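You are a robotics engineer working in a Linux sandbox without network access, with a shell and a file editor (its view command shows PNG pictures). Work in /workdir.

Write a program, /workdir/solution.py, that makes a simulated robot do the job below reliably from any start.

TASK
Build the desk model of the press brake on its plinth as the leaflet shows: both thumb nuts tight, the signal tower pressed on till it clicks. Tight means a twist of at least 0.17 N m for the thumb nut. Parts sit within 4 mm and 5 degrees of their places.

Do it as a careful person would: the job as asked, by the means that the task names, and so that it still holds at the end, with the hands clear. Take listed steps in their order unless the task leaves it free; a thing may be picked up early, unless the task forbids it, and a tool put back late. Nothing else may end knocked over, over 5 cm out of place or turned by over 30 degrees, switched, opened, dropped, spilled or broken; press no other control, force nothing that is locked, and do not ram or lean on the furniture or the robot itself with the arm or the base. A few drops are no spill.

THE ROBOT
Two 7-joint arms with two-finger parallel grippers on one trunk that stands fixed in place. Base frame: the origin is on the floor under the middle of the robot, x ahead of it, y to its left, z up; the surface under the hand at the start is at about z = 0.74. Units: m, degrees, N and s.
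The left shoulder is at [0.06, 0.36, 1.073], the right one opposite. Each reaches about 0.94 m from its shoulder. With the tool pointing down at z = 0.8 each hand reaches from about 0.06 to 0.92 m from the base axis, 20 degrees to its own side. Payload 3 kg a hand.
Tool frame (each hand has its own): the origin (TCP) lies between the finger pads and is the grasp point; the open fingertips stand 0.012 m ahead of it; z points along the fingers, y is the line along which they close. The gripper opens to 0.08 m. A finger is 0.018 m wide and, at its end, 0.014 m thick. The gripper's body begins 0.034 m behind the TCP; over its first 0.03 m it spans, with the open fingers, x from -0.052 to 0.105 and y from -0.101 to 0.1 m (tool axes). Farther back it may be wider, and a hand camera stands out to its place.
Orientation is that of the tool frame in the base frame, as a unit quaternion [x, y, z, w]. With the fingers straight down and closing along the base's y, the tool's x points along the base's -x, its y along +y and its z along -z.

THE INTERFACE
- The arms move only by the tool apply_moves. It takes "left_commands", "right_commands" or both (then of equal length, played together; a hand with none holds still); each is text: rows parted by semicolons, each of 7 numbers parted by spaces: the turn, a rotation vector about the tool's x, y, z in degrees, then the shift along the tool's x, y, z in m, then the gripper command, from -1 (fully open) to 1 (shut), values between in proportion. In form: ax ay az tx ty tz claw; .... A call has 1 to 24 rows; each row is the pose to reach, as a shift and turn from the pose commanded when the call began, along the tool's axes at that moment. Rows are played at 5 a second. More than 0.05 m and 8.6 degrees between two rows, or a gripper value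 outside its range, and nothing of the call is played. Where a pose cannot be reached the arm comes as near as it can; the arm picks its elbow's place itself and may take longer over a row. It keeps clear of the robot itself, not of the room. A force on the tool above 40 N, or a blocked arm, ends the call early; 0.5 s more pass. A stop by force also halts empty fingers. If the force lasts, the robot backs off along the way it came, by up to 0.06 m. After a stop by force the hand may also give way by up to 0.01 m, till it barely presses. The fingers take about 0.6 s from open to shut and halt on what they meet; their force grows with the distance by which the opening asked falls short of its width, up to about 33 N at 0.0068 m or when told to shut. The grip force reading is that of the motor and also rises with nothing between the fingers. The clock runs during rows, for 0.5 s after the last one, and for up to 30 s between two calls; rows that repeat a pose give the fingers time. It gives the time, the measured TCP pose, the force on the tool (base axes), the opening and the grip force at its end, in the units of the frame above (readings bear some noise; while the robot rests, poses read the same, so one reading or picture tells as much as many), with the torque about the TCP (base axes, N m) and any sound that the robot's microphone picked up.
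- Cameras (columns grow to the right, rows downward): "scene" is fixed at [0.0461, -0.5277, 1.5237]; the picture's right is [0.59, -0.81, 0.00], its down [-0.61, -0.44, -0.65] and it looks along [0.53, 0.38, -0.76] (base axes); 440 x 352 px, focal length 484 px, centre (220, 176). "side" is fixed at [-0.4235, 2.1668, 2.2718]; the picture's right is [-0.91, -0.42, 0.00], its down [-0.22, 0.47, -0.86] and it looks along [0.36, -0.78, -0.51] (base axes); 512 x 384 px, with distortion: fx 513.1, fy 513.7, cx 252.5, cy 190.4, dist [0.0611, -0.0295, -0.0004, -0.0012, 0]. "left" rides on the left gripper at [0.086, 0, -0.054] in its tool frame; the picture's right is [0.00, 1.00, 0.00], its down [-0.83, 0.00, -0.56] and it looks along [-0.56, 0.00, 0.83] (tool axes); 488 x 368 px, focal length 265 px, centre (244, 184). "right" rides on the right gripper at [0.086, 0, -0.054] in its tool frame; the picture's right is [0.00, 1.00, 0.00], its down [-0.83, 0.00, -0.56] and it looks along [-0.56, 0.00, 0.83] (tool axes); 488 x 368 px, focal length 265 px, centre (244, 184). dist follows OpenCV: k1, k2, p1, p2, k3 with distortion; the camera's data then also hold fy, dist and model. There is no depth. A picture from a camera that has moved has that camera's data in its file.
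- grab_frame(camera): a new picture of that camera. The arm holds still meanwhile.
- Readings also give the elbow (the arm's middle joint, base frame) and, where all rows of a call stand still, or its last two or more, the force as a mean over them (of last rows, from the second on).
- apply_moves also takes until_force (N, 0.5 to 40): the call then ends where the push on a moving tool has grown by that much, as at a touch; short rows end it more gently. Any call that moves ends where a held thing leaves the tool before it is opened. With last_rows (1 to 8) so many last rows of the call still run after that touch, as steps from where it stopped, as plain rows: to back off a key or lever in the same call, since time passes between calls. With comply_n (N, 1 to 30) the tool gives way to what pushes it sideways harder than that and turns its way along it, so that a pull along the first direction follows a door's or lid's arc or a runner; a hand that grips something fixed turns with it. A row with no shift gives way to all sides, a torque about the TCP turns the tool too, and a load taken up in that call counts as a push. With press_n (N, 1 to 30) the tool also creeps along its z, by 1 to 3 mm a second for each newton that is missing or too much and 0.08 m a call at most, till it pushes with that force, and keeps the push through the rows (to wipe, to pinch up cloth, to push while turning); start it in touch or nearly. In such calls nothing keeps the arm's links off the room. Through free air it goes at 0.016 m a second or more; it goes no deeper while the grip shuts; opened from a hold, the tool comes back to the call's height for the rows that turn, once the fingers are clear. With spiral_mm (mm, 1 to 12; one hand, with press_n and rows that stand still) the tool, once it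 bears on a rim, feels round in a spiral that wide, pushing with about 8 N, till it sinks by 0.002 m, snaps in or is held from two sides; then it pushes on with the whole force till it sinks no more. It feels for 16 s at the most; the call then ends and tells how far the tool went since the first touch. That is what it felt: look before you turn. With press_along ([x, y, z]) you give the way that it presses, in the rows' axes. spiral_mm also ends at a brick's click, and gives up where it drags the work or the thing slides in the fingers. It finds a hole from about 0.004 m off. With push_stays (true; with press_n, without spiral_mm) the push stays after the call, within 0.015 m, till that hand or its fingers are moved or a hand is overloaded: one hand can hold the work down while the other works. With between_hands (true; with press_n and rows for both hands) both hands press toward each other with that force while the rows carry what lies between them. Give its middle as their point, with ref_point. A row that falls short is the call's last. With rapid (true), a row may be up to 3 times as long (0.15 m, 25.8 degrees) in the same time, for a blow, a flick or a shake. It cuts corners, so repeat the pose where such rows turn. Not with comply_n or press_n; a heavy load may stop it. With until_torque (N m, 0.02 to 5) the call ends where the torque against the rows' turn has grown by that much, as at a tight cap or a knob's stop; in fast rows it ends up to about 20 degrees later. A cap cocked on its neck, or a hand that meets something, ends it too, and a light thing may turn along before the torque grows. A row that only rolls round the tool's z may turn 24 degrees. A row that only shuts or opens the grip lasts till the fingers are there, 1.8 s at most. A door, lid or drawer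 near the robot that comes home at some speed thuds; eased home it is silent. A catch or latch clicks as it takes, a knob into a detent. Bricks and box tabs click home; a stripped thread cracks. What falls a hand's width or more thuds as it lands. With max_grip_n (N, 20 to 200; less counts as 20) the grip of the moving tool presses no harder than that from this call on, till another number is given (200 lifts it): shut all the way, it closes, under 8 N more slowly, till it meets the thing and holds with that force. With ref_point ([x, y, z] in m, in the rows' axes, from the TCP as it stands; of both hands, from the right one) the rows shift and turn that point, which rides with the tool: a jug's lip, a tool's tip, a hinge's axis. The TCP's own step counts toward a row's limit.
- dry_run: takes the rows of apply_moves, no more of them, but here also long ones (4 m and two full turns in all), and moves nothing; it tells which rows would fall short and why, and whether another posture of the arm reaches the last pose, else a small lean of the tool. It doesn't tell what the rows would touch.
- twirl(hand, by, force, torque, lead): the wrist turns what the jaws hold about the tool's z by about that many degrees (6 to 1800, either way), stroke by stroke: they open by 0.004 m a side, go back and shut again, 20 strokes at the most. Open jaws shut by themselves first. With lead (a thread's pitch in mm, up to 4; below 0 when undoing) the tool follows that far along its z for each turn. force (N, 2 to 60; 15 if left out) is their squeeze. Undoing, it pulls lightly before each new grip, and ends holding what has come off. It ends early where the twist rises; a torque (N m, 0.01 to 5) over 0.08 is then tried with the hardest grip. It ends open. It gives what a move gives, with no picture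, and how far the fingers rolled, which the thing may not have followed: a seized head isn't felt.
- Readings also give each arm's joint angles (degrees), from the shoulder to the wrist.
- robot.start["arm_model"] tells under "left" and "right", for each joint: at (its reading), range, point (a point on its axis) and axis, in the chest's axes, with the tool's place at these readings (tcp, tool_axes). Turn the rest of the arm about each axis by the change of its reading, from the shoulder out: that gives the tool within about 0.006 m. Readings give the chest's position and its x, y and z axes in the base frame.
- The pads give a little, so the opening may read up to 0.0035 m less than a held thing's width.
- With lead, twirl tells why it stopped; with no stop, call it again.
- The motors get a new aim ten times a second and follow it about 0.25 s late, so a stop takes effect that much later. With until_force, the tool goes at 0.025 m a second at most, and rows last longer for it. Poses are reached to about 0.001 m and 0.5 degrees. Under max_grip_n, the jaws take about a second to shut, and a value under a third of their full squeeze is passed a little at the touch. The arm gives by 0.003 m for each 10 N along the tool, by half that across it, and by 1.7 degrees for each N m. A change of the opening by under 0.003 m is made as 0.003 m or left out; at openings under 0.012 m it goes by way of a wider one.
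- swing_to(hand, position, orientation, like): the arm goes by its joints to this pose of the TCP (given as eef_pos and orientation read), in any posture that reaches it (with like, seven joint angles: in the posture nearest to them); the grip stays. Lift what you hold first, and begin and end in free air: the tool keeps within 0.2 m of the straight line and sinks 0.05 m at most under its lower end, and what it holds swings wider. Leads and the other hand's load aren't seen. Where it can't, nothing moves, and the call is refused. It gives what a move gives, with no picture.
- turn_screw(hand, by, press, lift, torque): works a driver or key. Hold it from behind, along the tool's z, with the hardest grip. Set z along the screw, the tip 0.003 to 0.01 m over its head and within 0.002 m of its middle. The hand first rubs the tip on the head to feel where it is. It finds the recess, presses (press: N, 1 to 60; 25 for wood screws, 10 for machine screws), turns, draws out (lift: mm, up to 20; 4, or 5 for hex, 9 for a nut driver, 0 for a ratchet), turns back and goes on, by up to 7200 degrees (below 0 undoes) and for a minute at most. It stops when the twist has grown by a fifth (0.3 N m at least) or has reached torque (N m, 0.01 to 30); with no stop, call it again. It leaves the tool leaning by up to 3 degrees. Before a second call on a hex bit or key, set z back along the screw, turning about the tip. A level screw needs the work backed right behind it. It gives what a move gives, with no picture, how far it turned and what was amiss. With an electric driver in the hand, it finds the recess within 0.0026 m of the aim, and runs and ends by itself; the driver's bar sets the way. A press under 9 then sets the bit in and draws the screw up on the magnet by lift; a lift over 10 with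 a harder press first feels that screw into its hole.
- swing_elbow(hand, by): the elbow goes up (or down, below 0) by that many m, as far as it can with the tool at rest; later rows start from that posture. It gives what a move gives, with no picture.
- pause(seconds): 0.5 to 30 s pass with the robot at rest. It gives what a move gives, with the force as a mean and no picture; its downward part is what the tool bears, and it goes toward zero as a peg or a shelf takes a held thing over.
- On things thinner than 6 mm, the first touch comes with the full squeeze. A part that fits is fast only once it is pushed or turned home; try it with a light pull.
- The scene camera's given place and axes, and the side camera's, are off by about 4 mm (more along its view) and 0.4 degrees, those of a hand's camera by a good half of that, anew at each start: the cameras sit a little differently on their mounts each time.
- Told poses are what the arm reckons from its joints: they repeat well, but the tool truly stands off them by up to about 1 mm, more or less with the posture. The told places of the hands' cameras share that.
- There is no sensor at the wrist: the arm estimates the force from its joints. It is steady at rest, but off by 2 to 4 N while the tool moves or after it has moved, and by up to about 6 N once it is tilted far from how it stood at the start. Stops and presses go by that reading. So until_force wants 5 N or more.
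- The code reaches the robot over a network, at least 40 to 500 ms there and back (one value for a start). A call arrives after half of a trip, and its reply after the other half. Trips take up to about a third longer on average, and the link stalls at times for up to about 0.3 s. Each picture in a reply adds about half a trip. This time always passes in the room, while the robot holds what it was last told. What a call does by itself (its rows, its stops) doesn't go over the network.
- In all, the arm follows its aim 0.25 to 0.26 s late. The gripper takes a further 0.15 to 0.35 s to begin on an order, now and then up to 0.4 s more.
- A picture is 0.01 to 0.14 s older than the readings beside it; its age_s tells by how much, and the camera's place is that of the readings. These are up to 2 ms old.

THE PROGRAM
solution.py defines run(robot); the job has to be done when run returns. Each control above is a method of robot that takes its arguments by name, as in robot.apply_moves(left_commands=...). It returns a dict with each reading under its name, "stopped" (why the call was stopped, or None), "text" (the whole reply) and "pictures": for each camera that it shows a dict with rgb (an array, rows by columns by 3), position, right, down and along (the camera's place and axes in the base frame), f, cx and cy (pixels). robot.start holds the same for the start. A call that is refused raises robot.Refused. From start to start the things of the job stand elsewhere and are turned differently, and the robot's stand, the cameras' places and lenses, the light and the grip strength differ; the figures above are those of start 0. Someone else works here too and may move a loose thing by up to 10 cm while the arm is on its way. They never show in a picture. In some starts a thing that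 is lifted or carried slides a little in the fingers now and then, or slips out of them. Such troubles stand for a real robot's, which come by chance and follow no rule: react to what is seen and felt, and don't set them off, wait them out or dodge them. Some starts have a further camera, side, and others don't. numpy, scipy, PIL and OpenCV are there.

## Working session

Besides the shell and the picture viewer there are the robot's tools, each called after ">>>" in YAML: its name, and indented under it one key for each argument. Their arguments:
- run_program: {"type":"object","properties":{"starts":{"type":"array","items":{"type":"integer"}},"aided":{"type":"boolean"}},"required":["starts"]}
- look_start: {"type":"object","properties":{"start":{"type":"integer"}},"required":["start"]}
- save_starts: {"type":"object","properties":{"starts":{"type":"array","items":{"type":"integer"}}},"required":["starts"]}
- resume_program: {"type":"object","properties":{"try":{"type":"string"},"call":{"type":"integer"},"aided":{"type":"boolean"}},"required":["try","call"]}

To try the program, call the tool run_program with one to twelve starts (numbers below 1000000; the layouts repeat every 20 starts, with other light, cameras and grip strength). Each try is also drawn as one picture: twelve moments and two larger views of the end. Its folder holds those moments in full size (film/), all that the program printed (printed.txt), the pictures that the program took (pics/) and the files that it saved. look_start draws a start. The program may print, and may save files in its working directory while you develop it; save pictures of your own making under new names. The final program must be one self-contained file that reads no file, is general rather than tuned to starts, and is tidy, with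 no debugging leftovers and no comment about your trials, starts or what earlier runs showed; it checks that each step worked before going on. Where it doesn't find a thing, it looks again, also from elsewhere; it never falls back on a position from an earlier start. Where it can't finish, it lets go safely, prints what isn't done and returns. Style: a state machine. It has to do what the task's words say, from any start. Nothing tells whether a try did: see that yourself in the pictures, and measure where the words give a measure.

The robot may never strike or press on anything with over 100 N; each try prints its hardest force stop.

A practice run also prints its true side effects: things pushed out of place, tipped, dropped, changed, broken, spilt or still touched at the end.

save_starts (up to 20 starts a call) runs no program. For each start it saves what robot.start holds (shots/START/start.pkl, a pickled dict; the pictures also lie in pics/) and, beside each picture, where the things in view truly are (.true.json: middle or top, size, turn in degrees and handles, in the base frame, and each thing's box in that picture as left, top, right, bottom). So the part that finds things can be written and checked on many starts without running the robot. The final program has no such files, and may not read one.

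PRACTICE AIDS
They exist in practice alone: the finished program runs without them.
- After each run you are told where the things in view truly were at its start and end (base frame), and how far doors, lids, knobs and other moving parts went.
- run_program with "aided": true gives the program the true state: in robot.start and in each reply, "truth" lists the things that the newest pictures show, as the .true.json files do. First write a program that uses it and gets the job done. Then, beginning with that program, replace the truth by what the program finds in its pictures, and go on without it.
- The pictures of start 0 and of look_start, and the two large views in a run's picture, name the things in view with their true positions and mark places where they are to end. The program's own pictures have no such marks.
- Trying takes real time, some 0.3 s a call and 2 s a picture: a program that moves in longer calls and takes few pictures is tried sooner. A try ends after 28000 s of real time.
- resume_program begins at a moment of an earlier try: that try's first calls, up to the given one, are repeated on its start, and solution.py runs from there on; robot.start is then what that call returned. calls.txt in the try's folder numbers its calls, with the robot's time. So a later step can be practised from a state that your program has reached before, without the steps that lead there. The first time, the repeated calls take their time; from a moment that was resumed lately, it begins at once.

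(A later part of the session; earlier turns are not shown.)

View /tmp/m224.png

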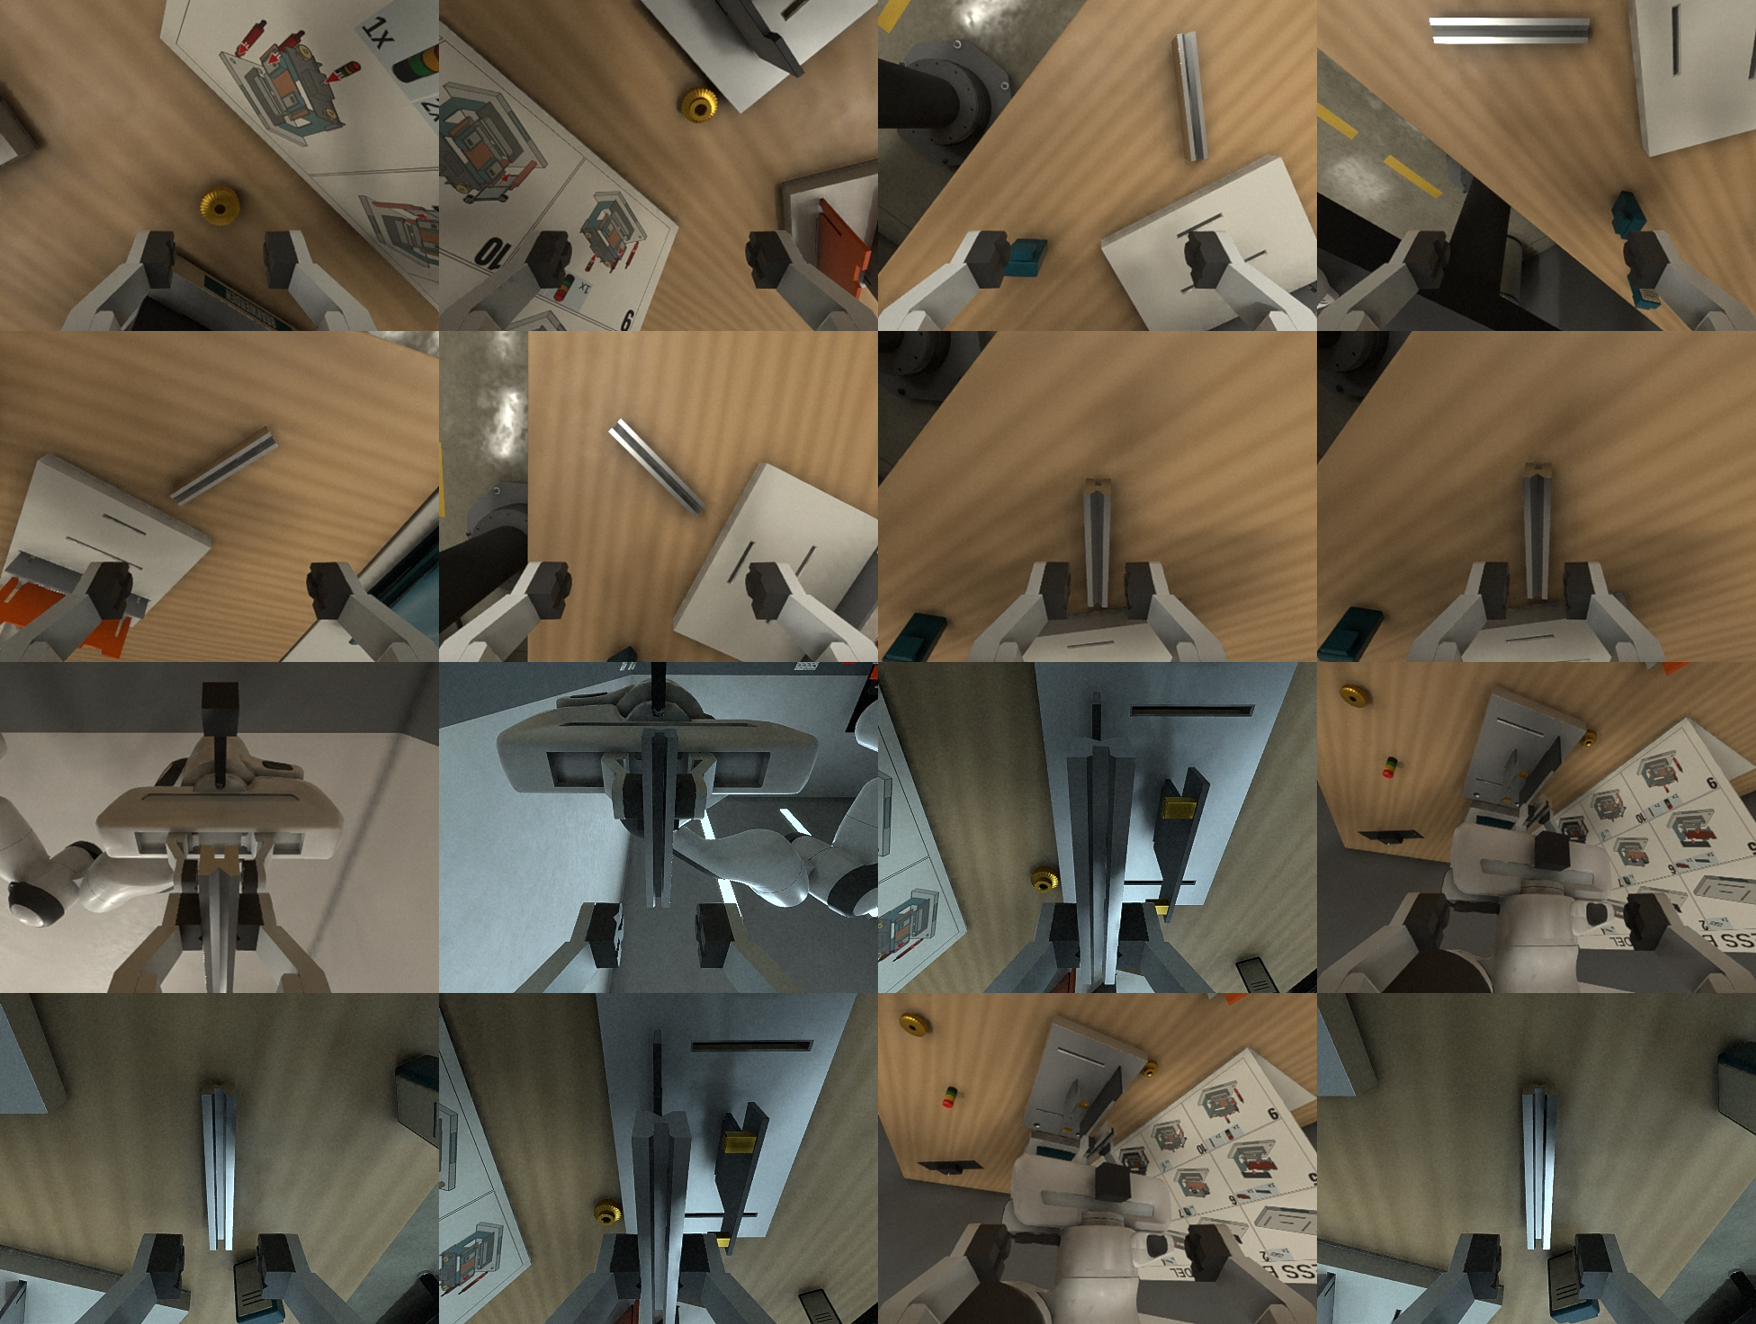

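```bash
cd /workdir; P=runs/027_start224/pics; python tools/mont.py /tmp/m224.png 4 0.7 $P/{134,136,141,144,146,148,159,163}_left.png; cat src/c_wayward.py; cat tools/pics.py
```

```text
# ---------------------------------------------------------------- finding a part however it lies

def spread_evenly(weights, count):
    """Indices of so many items, each drawn as often as suits its weight."""
    return np.searchsorted(np.cumsum(weights), (np.arange(count) + 0.5) / count * weights.sum())


def floor(points, world, margin):
    """The height of the table, or of the board on it, under each point."""
    heights = np.full(points.shape[:-1], TABLE_Z)
    for thing in world:
        if thing.kind in BOARDS and thing.pose is not None:
            beyond = np.abs(apply(inverse(thing.pose), points) - thing.kind.middle) - thing.kind.extent / 2
            heights[(beyond[..., :2] < margin).all(-1)] = TABLE_Z + thing.kind.extent[2]
    return heights


class Aspects:
    """Samples of the edges and of the surface that a kind of thing shows in each direction, from its middle."""

    DIRECTIONS = unit(BOX_LATTICE)

    def __init__(self, kind):
        colours = np.array([COLOURS.index(IN_ANY_LIGHT.get(colour, colour)) for colour in kind.colours])
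        alone, samples = [(np.eye(4), kind.prisms)], []
        for direction in self.DIRECTIONS:
            eye = kind.middle + 0.25 * direction
            points, spans = map(np.vstack, zip(*(prism.edges(eye, kind.size / 30) for prism in kind.prisms)))
            lengths = np.linalg.norm(np.cross(spans, direction), axis=1) * in_sight(points, eye, alone)
            areas = apparent_areas(kind.patches, kind.normals, eye) * in_sight(kind.patches, eye, alone)
            edges, patches = spread_evenly(lengths, 48), spread_evenly(areas, 32)
            samples.append((points[edges] - kind.middle, spans[edges], lengths.sum(),
                            kind.patches[patches] - kind.middle, colours[patches]))
        self.points, self.spans, self.lengths, self.patches, self.colours = map(np.array, zip(*samples))


class Novelty:
    """What a view shows that the known things don't explain."""

    def __init__(self, view, world, table):
        self.view = view
        brightness = np.log(view.image[::2, ::2].mean(2) + 3)
        flat = (2 * np.indices(brightness.shape)[::-1].reshape(2, -1).T - view.centre) / view.focal
        eye, ends = view.camera[:3, 3], apply(view.camera, np.c_[flat, np.ones(len(flat))])
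        colours = view.colours[::2, ::2]
        self.depth = ((eye[2] - TABLE_Z) / np.maximum(eye[2] - ends[:, 2], 0.01)).reshape(brightness.shape)
        spots = (eye + (ends - eye) * self.depth.reshape(-1, 1))[:, :2].reshape(*brightness.shape, 2)
        self.new = ~colours[..., COLOURS.index("wood")] & ((spots > table[0]) & (spots < table[1])).all(2)
        for frame, prisms in view.solids(world):
            for prism in prisms:
                depth = prism.meets(apply(inverse(frame), eye), apply(inverse(frame), ends)).reshape(brightness.shape)
                nearer, colour = depth < self.depth, IN_ANY_LIGHT.get(prism.colour, prism.colour)
                self.depth[nearer] = depth[nearer]
                self.new[nearer] = ~colours[nearer, COLOURS.index(colour)]
                if prism.colour == "light" and nearer.any():
                    self.new[nearer] |= np.abs(brightness[nearer] - np.percentile(brightness[nearer], 70)) > 0.15
        known = np.zeros(view.image.shape[:2], np.uint8)
        columns, rows = Outline([thing for thing in world if thing.pose is not None], view, world).pixels.round().T
        known[rows.astype(int), columns.astype(int)] = 1
        self.edges = edge_maps(view.image, 1 - 0.7 * cv2.dilate(known, np.ones((7, 7), np.uint8)))

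    def locate(self, local):
        """The rows and columns of points in the camera's frame, and whether each could be seen there."""
        pixels = (self.view.pixels(local) + 0.5).astype(int)
        columns, rows = (np.clip(pixels[..., axis], 0, self.edges.shape[1 - axis] - 1) for axis in (0, 1))
        inside = (columns == pixels[..., 0]) & (rows == pixels[..., 1])
        return rows, columns, inside & (local[..., 2] < self.depth[rows // 2, columns // 2] + 3 * MM)

    def paint(self, local, colours):
        """Whether each point could be seen, and how well the picture bears out something new of its colour there."""
        rows, columns, seen = self.locate(local)
        return seen, seen * self.view.colours[rows, columns, colours] * (0.6 + 0.4 * self.new[rows // 2, columns // 2])

    def evidence(self, aspects, frames):
        """For each pose of a thing's middle: all its edges, those due and those found, and its paint due and found."""
        local = inverse(self.view.camera) @ frames
        turns, shifts = local[:, :3, :3].transpose(0, 2, 1), local[:, None, :3, 3]
        side = ((turns * shifts).sum(2) @ aspects.DIRECTIONS.T).argmin(1)
        points, spans = aspects.points[side] @ turns + shifts, aspects.spans[side] @ turns
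        along = spans[..., :2] * points[..., 2:] - points[..., :2] * spans[..., 2:]
        layers = np.round(np.degrees(np.arctan2(-along[..., 0], along[..., 1])) / EDGE_ANGLES[1]).astype(int)
        rows, columns, seen = self.locate(points)
        counts = [np.ones_like(seen), seen, seen * self.edges[rows, columns, layers % len(EDGE_ANGLES)] / 255,
                  *self.paint(aspects.patches[side] @ turns + shifts, aspects.colours[side])]
        return np.array([count.mean(1) for count in counts]) * aspects.lengths[side]


class Hunt:
    """The search for a part in any pose: many guesses, of which the better ones are varied again and again."""

    def __init__(self, kind, views, world, table):
        self.kind, self.aspects, self.world = kind, Aspects(kind), world
        self.outermost = kind.corners[np.unique((Aspects.DIRECTIONS @ kind.corners.T).argmax(1))] - kind.middle
        self.novelties = [Novelty(view, world, table) for view in views]
        self.dice = np.random.default_rng(0)

    def plausibility(self, frames):
        """Falls from 1 as a pose sinks into the table or, unless it stands upright as in a slot, into a board."""
        corners = self.outermost @ frames[:, :3, :3].transpose(0, 2, 1) + frames[:, None, :3, 3]
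        sunk = np.where(frames[:, 2, 2:3] > 0.96, TABLE_Z, floor(corners, self.world, -4 * MM)) - corners[..., 2]
        return 1 / (1 + np.maximum(sunk.max(1) - 1.5 * MM, 0) / 0.008)

    def merits(self, frames):
        whole, edges_due, edges, paint_due, paint = sum(view.evidence(self.aspects, frames) for view in self.novelties)
        return ((edges + 0.03 * edges_due) / np.sqrt(edges_due + 0.5 * whole) * (paint / (paint_due + 0.1 * whole)) ** 2
                * self.plausibility(frames))

    def guesses(self, area, count=24000):
        """Poses of the middle where its colours show, half of them near an attitude in which it can rest."""
        kind, dice = self.kind, self.dice
        spots = np.c_[dice.uniform(*area, (10 * count, 2)), TABLE_Z + MODEL_HEIGHT * dice.random(10 * count) ** 2]
        colours = [colour for colour, share in Counter(self.aspects.colours.flat).items()
                   if share > 0.1 * self.aspects.colours.size]
        seen = votes = 0
        for novelty in self.novelties:
            due, found = novelty.paint(apply(inverse(novelty.view.camera), spots)[:, None], colours)
            seen, votes = seen + due[:, 0], votes + found.max(1)
        attitudes = np.array([np.eye(4)] + [turn(*fall) for fall in FALLS[kind]])
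        turns = np.zeros((2, count, 6))
        turns[0, :, 5] = dice.uniform(-np.pi, np.pi, count)
        turns[1, :, 3:] = dice.normal(size=(count, 3)) * dice.choice((0.1, 0.3, 0.6, 1.5), (count, 1))
        frames = nudge(turns[0]) @ nudge(turns[1]) @ dice.choice(attitudes, count)
        frames[:, :3, 3] = spots[spread_evenly((votes / (seen + 0.5)) ** 10, count)]
        return frames

    def likeliest(self, area):
        """The few likeliest poses of the part within an area of the table."""
        dice, herd = self.dice, self.guesses(area)
        merits = np.concatenate([self.merits(some) for some in np.array_split(herd, 12)])
        flips = np.array([np.eye(4)] * 12 + [turn(axis, 180) for axis in "xyz"])
        for size, stride in zip(np.geomspace(1500, 12, 60).astype(int), np.geomspace(0.22, 0.03, 60)):
            fittest = np.argsort(-merits)[:size]
            herd, merits, brood = herd[fittest], merits[fittest], max(1, 1200 // size)
            steps = dice.normal(size=(size * brood, 6)) * dice.uniform(0, 1.4 * stride, (size * brood, 1))
            young = np.repeat(herd, brood, 0) @ nudge(steps * np.repeat((self.kind.size / 3, 1), 3))
            young = young @ dice.choice(flips, len(young))
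            young_merits = self.merits(young)
            best = young_merits.reshape(size, brood).argmax(1) + brood * np.arange(size)
            better = young_merits[best] > merits
            herd[better], merits[better] = young[best[better]], young_merits[best[better]]
        return herd[np.argsort(-merits)[:4]] @ pose(-self.kind.middle)
exec(open('/workdir/tools/data.py').read())
import json
def views_pics(run,lo=0,hi=None):
    arms={k:FakeArm(k) for k in('left','right')};V=[]
    fs=sorted([f for f in glob.glob(f'/workdir/runs/{run}/pics/*.json') if not f.split('/')[-1].startswith('000') and 'true' not in f],key=lambda f:int(f.split('/')[-1].split('_')[0]))
    for f in fs[lo:hi]:
        p=json.load(open(f));p['rgb']=cv2.imread(f[:-5]+'.png')[...,::-1].copy();side=f[:-5].split('_')[-1]
        a=arms[side];ax=np.array([p['right'],p['down'],p['along']]).T
        a.told=pose(p['position'],Rotation.from_matrix(ax).as_matrix())@inverse(LENS);a.opening=.08
        v=View(p,a,FAR);v.rgb=p['rgb'];v.file=f[:-5]+'.png';V.append(v)
    return V,arms
```

View /tmp/m224.png

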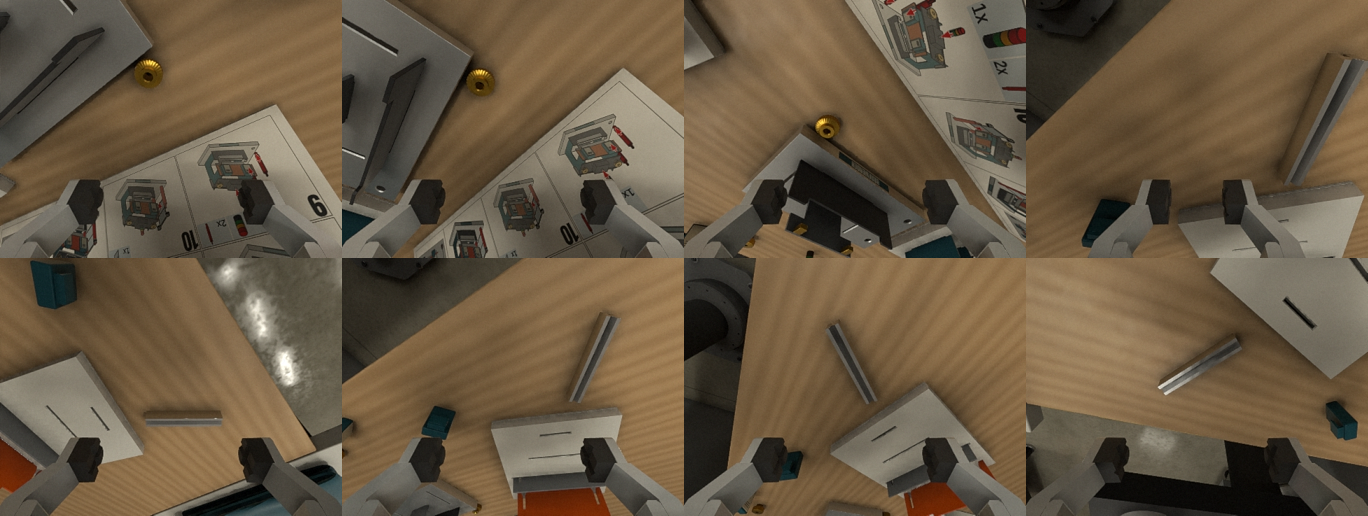

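```bash
cd /workdir; cat src/c_vision.py
```

```text
# ---------------------------------------------------------------- seeing

COLOURS = ("wood", "grey", "light", "dark", "teal", "green", "red", "yellow", "cream")
IN_ANY_LIGHT = {"light": "grey", "dark": "grey"}
EDGE_ANGLES = np.arange(0, 180, 15)


def fingers(opening):
    """The two fingers, a little oversize, in the tool's frame."""
    outline = np.array([(-1, 13), (15, 13), (15, -5), (27, -26), (27, -41), (9, -41), (9, -7), (-1, -7)])
    return [Prism("x", -11, 11, (outline + (opening / 2 / MM, 0)) * (side, 1)) for side in (1, -1)]


def hand(opening):
    return fingers(opening) + [block(*box) for box in HAND]


def wood_hue(shades):
    """The hue of the table's wood under any colour cast: the most common one that lies a known step from grey."""
    counts = cv2.GaussianBlur(cv2.calcHist([shades], (0, 1), None, (100, 100), (-1, 1, -1, 1)), (0, 0), 1)
    pairs = counts * np.roll(counts, (11, 15), (0, 1))
    return np.add(np.unravel_index(pairs.argmax(), pairs.shape), 0.5) / 50 - 1


def colour_masks(image, woods):
    """Sorts the pixels by colour. The standard is the table's wood, whose shades in one camera gather in woods."""
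    logs = np.log(cv2.GaussianBlur(image, (0, 0), 0.8) + 3)
    shades = np.dstack([logs[..., 0] - logs[..., 1], logs[..., 1] - logs[..., 2], logs[..., 1]])
    hue = np.median(woods, 0)[:2] if woods else wood_hue(shades)
    brown = (np.abs(shades[..., :2] - hue) < (0.11, 0.15)).all(2)
    woods.append(np.median(shades[brown], 0) if brown.any() else (*hue, 4.5))
    red, yellow, light = np.moveaxis(shades - (*np.median(woods, 0)[:2], woods[-1][2]), 2, 0)
    black = (np.abs(red + 0.1) < 0.22) & (np.abs(yellow + 0.25) < 0.18) & (light < -0.7)
    grey = (np.abs(red + 0.22) < 0.1) & (np.abs(yellow + 0.31) < 0.12) | black
    pink = (red > -0.08) & (yellow < 0.4 * red - 0.21) & (light > -0.5)
    masks = {"wood": (np.abs(red) < 0.07) & (np.abs(yellow) < 0.12),
             "grey": grey, "light": grey & (light > -0.6), "dark": grey & (light < -0.4),
             "teal": (red < -0.36) & (yellow < -0.2), "green": (red < -0.3) & (yellow > -0.2),
             "red": (red > 0.38) | pink, "yellow": (yellow > 0.25) & (np.abs(red) < 0.38),
             "cream": (np.abs(red + 0.17) < 0.1) & (np.abs(yellow + 0.15) < 0.1)}
    return np.dstack([masks[colour] for colour in COLOURS])


def edge_strength(slope, brightness):
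    contrast = (slope / (brightness + 40)) ** 2
    return contrast / (contrast + 0.05 ** 2)


def edge_maps(image, weights=1.0):
    """For each direction, how near each pixel is to a strong edge that faces that way, from 0 to 255."""
    dx, dy = (cv2.Sobel(image, -1, *order, scale=1 / 8) for order in ((1, 0), (0, 1)))
    slope = np.sqrt((dx ** 2 + dy ** 2).sum(2))
    angle = np.arctan2(2 * (dx * dy).sum(2), (dx ** 2 - dy ** 2).sum(2)) / 2
    grid, across = np.float32(np.dstack(np.indices(slope.shape)[::-1])), np.dstack([np.cos(angle), np.sin(angle)])
    beside = np.maximum(*(cv2.remap(slope, grid + side * across, None, cv2.INTER_LINEAR) for side in (1, -1)))
    strength = np.uint8(255 * weights * (slope >= beside) * edge_strength(slope, image.mean(2)))
    sharp = strength[..., None] * (np.abs(wrap(np.degrees(angle)[..., None] - EDGE_ANGLES, 180)) < 22)
    return np.max([np.uint8(share * cv2.dilate(sharp, np.ones((size, size), np.uint8)))
                   for size, share in ((1, 1), (3, 0.75), (5, 0.45), (9, 0.28), (15, 0.16), (27, 0.08))], 0)


def in_sight(points, eye, solids):
    """Which of the points the eye sees past the solids (each a pose and its prisms)."""
    seen = np.ones(len(points), bool)
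    for frame, prisms in solids:
        local, local_eye = apply(inverse(frame), points), apply(inverse(frame), eye)
        for prism in prisms:
            seen[seen] = np.isinf(prism.meets(local[seen], local_eye))
    return seen


class View:
    """A picture from a hand's camera."""

    def __init__(self, picture, arm, other):
        self.arm, self.focal = arm, picture["f"]
        self.centre = np.array([picture["cx"], picture["cy"]]) - 0.5
        axes = np.array([picture["right"], picture["down"], picture["along"]]).T
        self.told_camera = pose(picture["position"], Rotation.from_matrix(axes).as_matrix())
        self.hands = [(arm.pose, fingers(arm.read("opening"))), (other.pose, hand(other.read("opening")))]
        self.image = cv2.GaussianBlur(picture["rgb"].astype(np.float32), (0, 0), 0.6)
        self.colours, self.edges = colour_masks(self.image, arm.woods), edge_maps(self.image)

    @property
    def camera(self):
        return pose(self.arm.bias) @ self.told_camera @ self.arm.mount

    def pixels(self, local):
        return self.centre + self.focal * local[..., :2] / np.maximum(local[..., 2:], 0.01)

    def project(self, points):
        return self.pixels(apply(inverse(self.camera), points))

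    def sample(self, maps, layers, points, moves):
        """The value of each point's layer of the maps at its place in the picture, after each of the moves."""
        frames = inverse(self.camera) @ moves
        pixels = self.pixels(points @ frames[:, :3, :3].transpose(0, 2, 1) + frames[:, None, :3, 3]) + 0.5
        columns, rows = (np.clip(pixels[..., axis], 0, maps.shape[1 - axis] - 1).astype(int) for axis in (0, 1))
        return maps[rows, columns, layers]

    def shows(self, points, world):
        """Which of the points are in the picture, hidden neither by a thing nor by a hand."""
        seen = (np.abs(self.project(points) - self.centre) < self.centre - 3).all(1)
        seen[seen] = in_sight(points[seen], self.camera[:3, 3], self.solids(world))
        return seen

    def solids(self, world):
        return self.hands + [(thing.pose, thing.kind.prisms) for thing in world if thing.pose is not None]

    def uncovered(self, world):
        """The pixels that show neither a known thing nor a finger."""
        mask = np.ones(self.image.shape[:2], np.uint8)
        for frame, prisms in self.solids(world):
            for prism in prisms:
                corners = self.project(apply(frame, prism.corners)).round().astype(np.int32)
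                cv2.fillConvexPoly(mask, cv2.convexHull(corners), 0)
        return cv2.erode(mask, np.ones((5, 5), np.uint8)) > 0


class Outline:
    """The edges of some things that one view should show, and the edges that it does show near them."""

    def __init__(self, things, view, world):
        points, spans = [], []
        for thing in things:
            eye = apply(inverse(thing.pose), view.camera[:3, 3])
            for prism in thing.kind.prisms:
                middles, pieces = prism.edges(eye, 5 * np.linalg.norm(eye - thing.kind.middle) / view.focal)
                points.append(apply(thing.pose, middles))
                spans.append(pieces @ thing.pose[:3, :3].T)
        points, spans = np.vstack(points), np.vstack(spans)
        seen = view.shows(points, world)
        self.view, self.points, self.pixels = view, points[seen], view.project(points[seen])
        self.along = (view.project(self.points + 0.1 * spans[seen]) - self.pixels) * 10
        self.across = unit(self.along)[:, ::-1] * (1, -1)
        self.weights = np.minimum(np.linalg.norm(self.along, axis=1) / 5, 2.5)

    def slopes(self, pivot):
        """By how many pixels each edge moves for a shift or turn of the things along the pivot's axes."""
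        moved = [apply(pivot @ nudge(step) @ inverse(pivot), self.points) for step in np.eye(6) * 1e-5]
        return ((self.view.project(np.array(moved)) - self.pixels) * self.across).sum(2).T / 1e-5

    def nearest(self, reach):
        """For each piece, the distance (px) and the strength of the likeliest edge on a line across it."""
        steps = np.arange(-3, 3.1, 0.5)
        line = self.pixels[:, None] + steps[:, None] * self.across[:, None]
        profile = sum(cv2.remap(self.view.image, np.float32(line + part * self.along[:, None]), None,
                                cv2.INTER_CUBIC, borderMode=cv2.BORDER_REPLICATE) for part in (-0.3, 0, 0.3)) / 3
        slope = np.linalg.norm(profile[:, 2:] - profile[:, :-2], axis=2)
        before, here, after = slope[:, :-2], slope[:, 1:-1], slope[:, 2:]
        peak = (here > before) & (here >= after)
        distances = steps[2:-2] + 0.25 * (after - before) / np.where(peak, 2 * here - before - after + 1e-6, np.inf)
        strengths = peak * edge_strength(here, profile[:, 2:-2].mean(2)) * np.exp(-2 * (distances / reach) ** 2)
        best = np.arange(len(strengths)), strengths.argmax(1)
        return distances[best], strengths[best]

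    def scores(self, moves):
        """How much of the outline lies on the picture's edges after each of the moves."""
        some = slice(None, None, len(self.points) // 300 + 1)
        layers = np.round(np.degrees(np.arctan2(*self.across[some].T[::-1])) / EDGE_ANGLES[1]).astype(int)
        found = self.view.sample(self.view.edges, layers % len(EDGE_ANGLES), self.points[some], moves)
        return found @ self.weights[some] * some.step


class Skin:
    """The patches of some things' surface that one view should show, with their colours and areas (px)."""

    def __init__(self, things, view, world):
        points = np.vstack([apply(thing.pose, thing.kind.patches) for thing in things])
        normals = np.vstack([thing.kind.normals @ thing.pose[:3, :3].T for thing in things])
        seen = view.shows(points, world)
        self.view, self.points = view, points[seen]
        self.colours = np.array([COLOURS.index(IN_ANY_LIGHT.get(colour, colour))
                                 for thing in things for colour in thing.kind.colours])[seen]
        self.areas = apparent_areas(self.points, normals[seen], view.camera[:3, 3]) * view.focal ** 2

    def scores(self, moves):
        """The area that has the right colour in the picture after each of the moves."""
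        some = slice(None, None, len(self.points) // 150 + 1)
        found = self.view.sample(self.view.colours, self.colours[some], self.points[some], moves)
        return found @ self.areas[some] * self.areas.sum() / (self.areas[some].sum() + 1e-6)


def apparent_areas(points, normals, eye):
    return np.abs(((points - eye) * normals).sum(1)) / np.linalg.norm(points - eye, axis=1) ** 3


def right_colour(skins, moves):
    return sum(skin.scores(moves) for skin in skins) / (sum(skin.areas.sum() for skin in skins) + 5)


def outlines(things, views, world):
    return [outline for outline in (Outline(things, view, world) for view in views) if len(outline.points)]


def slack(x=0.0, y=0.0, z=0.0, roll=0.0, pitch=0.0, yaw=0.0):
    """How far a thing may be from where it is believed to be, in mm and degrees along its own axes."""
    return np.r_[x * MM, y * MM, z * MM, np.radians([roll, pitch, yaw])]


def least_change(slopes, distances, weights, spread, so_far):
    """One least-squares step toward the picture's edges, drawn back to where the unknowns began."""
    scaled = slopes * spread
    normal = scaled.T @ (scaled * weights[:, None]) + np.eye(len(spread))
    return spread * np.linalg.solve(normal, scaled.T @ (weights * distances) - so_far / np.maximum(spread, 1e-9))


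def evolve(merit, size=48, generations=24):
    """The six numbers from -1 to 1 of the greatest merit, by differential evolution."""
    dice = np.random.default_rng(0)
    herd = dice.uniform(-1, 1, (600, 6)) * np.linspace(0, 1, 600)[:, None] ** 0.5
    merits = merit(herd)
    fittest = np.argsort(-merits)[:size]
    herd, merits = herd[fittest], merits[fittest]
    for _ in range(generations):
        leaders = herd[dice.choice(np.argsort(-merits)[:size // 6], size)]
        young = np.clip(herd + 0.6 * (leaders - herd + dice.permutation(herd) - dice.permutation(herd)), -1, 1)
        young_merits = merit(young)
        better = young_merits > merits
        herd[better], merits[better] = young[better], young_merits[better]
    return herd[merits.argmax()]


def align(things, views, world, bounds, pivot=None):
    """Moves the things as one body till they lie on what the pictures show.

    The bounds hold along the pivot's axes; without one, along those of the first thing.
    """
    pivot = things[0].pose if pivot is None else pivot
    first_poses = [thing.pose for thing in things]

    def moves(steps):
        return pivot @ nudge(steps) @ inverse(pivot)

    def move(step):
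        for thing, first in zip(things, first_poses):
            thing.pose = moves(step) @ first

    def merit(shares):
        trials = moves(shares * bounds)
        return (sum(line.scores(trials) for line in lines) * (0.3 + right_colour(skins, trials))
                * (1 - 0.015 * (shares[:, bounds > 0] ** 2).sum(1)))

    lines, skins = outlines(things, views, world), [Skin(things, view, world) for view in views]
    found = evolve(merit) * bounds if lines else np.zeros(6)
    for reach in (2.0, 1.5, 1.5):
        move(found)
        lines = outlines(things, views, world)
        if lines:
            distances, strengths = np.hstack([line.nearest(reach) for line in lines])
            found += least_change(np.vstack([line.slopes(pivot @ nudge(found)) for line in lines]), distances,
                                  strengths * np.concatenate([line.weights for line in lines]), bounds / 2, found)
    move(found)


def edge_match(things, views, world):
    """The share of the things' edges that the pictures bear out."""
    seen = outlines(things, views, world)
    return sum(line.weights @ line.nearest(2.0)[1] for line in seen) / (sum(line.weights.sum() for line in seen) + 3)


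def colour_match(things, views, world):
    """The share of the things' surface that has the right colour in the pictures."""
    return right_colour([Skin(things, view, world) for view in views], np.eye(4)[None])[0]


def calibrate(arms, plinth, views, world):
    """Finds how each camera sits on its hand, and each arm's bias, from views of the plinth from all round."""
    first, sightings = plinth.pose, []
    for view in views:
        plinth.pose = first
        align([plinth], [view], world, slack(8, 8, 6, yaw=1))
        align([plinth], [view], world, slack(1, 1, 2, 1, 1, 0.5))
        if edge_match([plinth], [view], world) > 0.55:
            line = Outline([plinth], view, world)
            distances, strengths = line.nearest(1.5)
            sightings.append((view, apply(inverse(plinth.pose), line.points),
                              line.pixels + line.across * distances[:, None],
                              line.across * np.sqrt(strengths * line.weights)[:, None]))
    spread = np.concatenate([slack(9, 9, yaw=3)] + [np.r_[slack(2, 2, 3, 0.3, 0.3, 0.3), [0.5 * MM] * 3]] * len(arms))

    def misfits(scaled):
        values = scaled * spread
        plinth.pose = first @ nudge(values)
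        for arm, own in zip(arms, values[6:].reshape(-1, 9)):
            arm.mount, arm.bias = nudge(own), own[6:]
        return np.concatenate([scaled] + [((view.project(apply(plinth.pose, points)) - pixels) * across).sum(1)
                                          for view, points, pixels, across in sightings])

    misfits(least_squares(misfits, np.zeros(len(spread))).x)
    return all(sum(view.arm is arm for view, *_ in sightings) >= 5 for arm in arms)


class Chart:
    """What a set of views shows of the table, apart from the things that are known, as a map from above."""

    CELL, CORNER, SHAPE = 0.003, np.array([0.2, -0.81]), (300, 540)

    def __init__(self, views, world):
        self.views = [(view, view.uncovered(world)) for view in views]
        self.places = self.CORNER + self.CELL * np.dstack(np.indices(self.SHAPE))
        self.layers = {}

    def layer(self, colour, height):
        """For each cell, the share of the views that show the colour at that height above it."""
        level = round(height / 0.006)
        if (colour, level) not in self.layers:
            votes = np.zeros((*self.SHAPE, 2), np.float32)
            for view, uncovered in self.views:
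                plane = (inverse(view.camera) @ shift(*self.CORNER, TABLE_Z + level * 0.006))[:3, [1, 0, 3]]
                lens = np.array([[view.focal, 0, view.centre[0]], [0, view.focal, view.centre[1]], [0, 0, 1]])
                shown = view.colours[..., COLOURS.index(colour)] & uncovered
                votes += cv2.warpPerspective(np.float32(np.dstack([shown, uncovered])),
                                             lens @ plane * (self.CELL, self.CELL, 1), self.SHAPE[::-1],
                                             flags=cv2.INTER_LINEAR | cv2.WARP_INVERSE_MAP)
            self.layers[colour, level] = votes[..., 0] / (votes[..., 1] + 0.2)
        return self.layers[colour, level]

    def presence(self, points, colours):
        """For each cell taken as the origin, the share of the points that are seen in their colours."""
        return sum(np.roll(self.layer(colour, point[2]), -np.round(point[:2] / self.CELL).astype(int), (0, 1))
                   for point, colour in zip(points, colours)) / len(points)

    def guesses(self, things, yaws, table, count=3):
        """The likeliest moves on the table for a group of things that stands at the base's origin."""
        points = np.vstack([apply(thing.pose, thing.kind.patches) for thing in things]) - TABLE_Z * UP
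        colours = np.concatenate([thing.kind.colours for thing in things])
        areas = np.linalg.norm(np.vstack([thing.kind.normals for thing in things]), axis=1) * (points[:, 2] < 0.09)
        some = np.random.default_rng(0).choice(len(points), 70, p=areas / areas.sum())
        low, high = points.min(0) / MM - 9, points.max(0) / MM + 9
        border = block(low[0], high[0], low[1], high[1], 0, 1)
        around = border.lift(border.rim((high - low)[:2].sum() * MM / 14)[0], 0)
        scores = np.array([self.presence(apply(turn("z", yaw), points[some]), colours[some])
                           * (0.2 + self.presence(apply(turn("z", yaw), around), ["wood"] * len(around)))
                           for yaw in yaws])
        best = scores.max(0) * ((self.places > table[0] + 0.01) & (self.places < table[1] - 0.04)).all(2)
        for _ in range(count):
            cell = np.unravel_index(best.argmax(), self.SHAPE)
            if best[cell] > 0.05:
                yield shift(*self.places[cell]) @ turn("z", yaws[scores[:, cell[0], cell[1]].argmax()])
            best[np.linalg.norm(self.places - self.places[cell], axis=2) < 0.025] = 0

    def table(self):
        """The least and the greatest x and y of the table's top."""
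        wood = cv2.morphologyEx(np.uint8(self.layer("wood", 0) > 0.5), cv2.MORPH_OPEN, np.ones((9, 9), np.uint8))
        rows, columns = np.flatnonzero(wood.sum(1) > 40), np.flatnonzero(wood.sum(0) > 30)
        return self.places[rows[0], columns[0]], self.places[rows[-1], columns[-1]]
```

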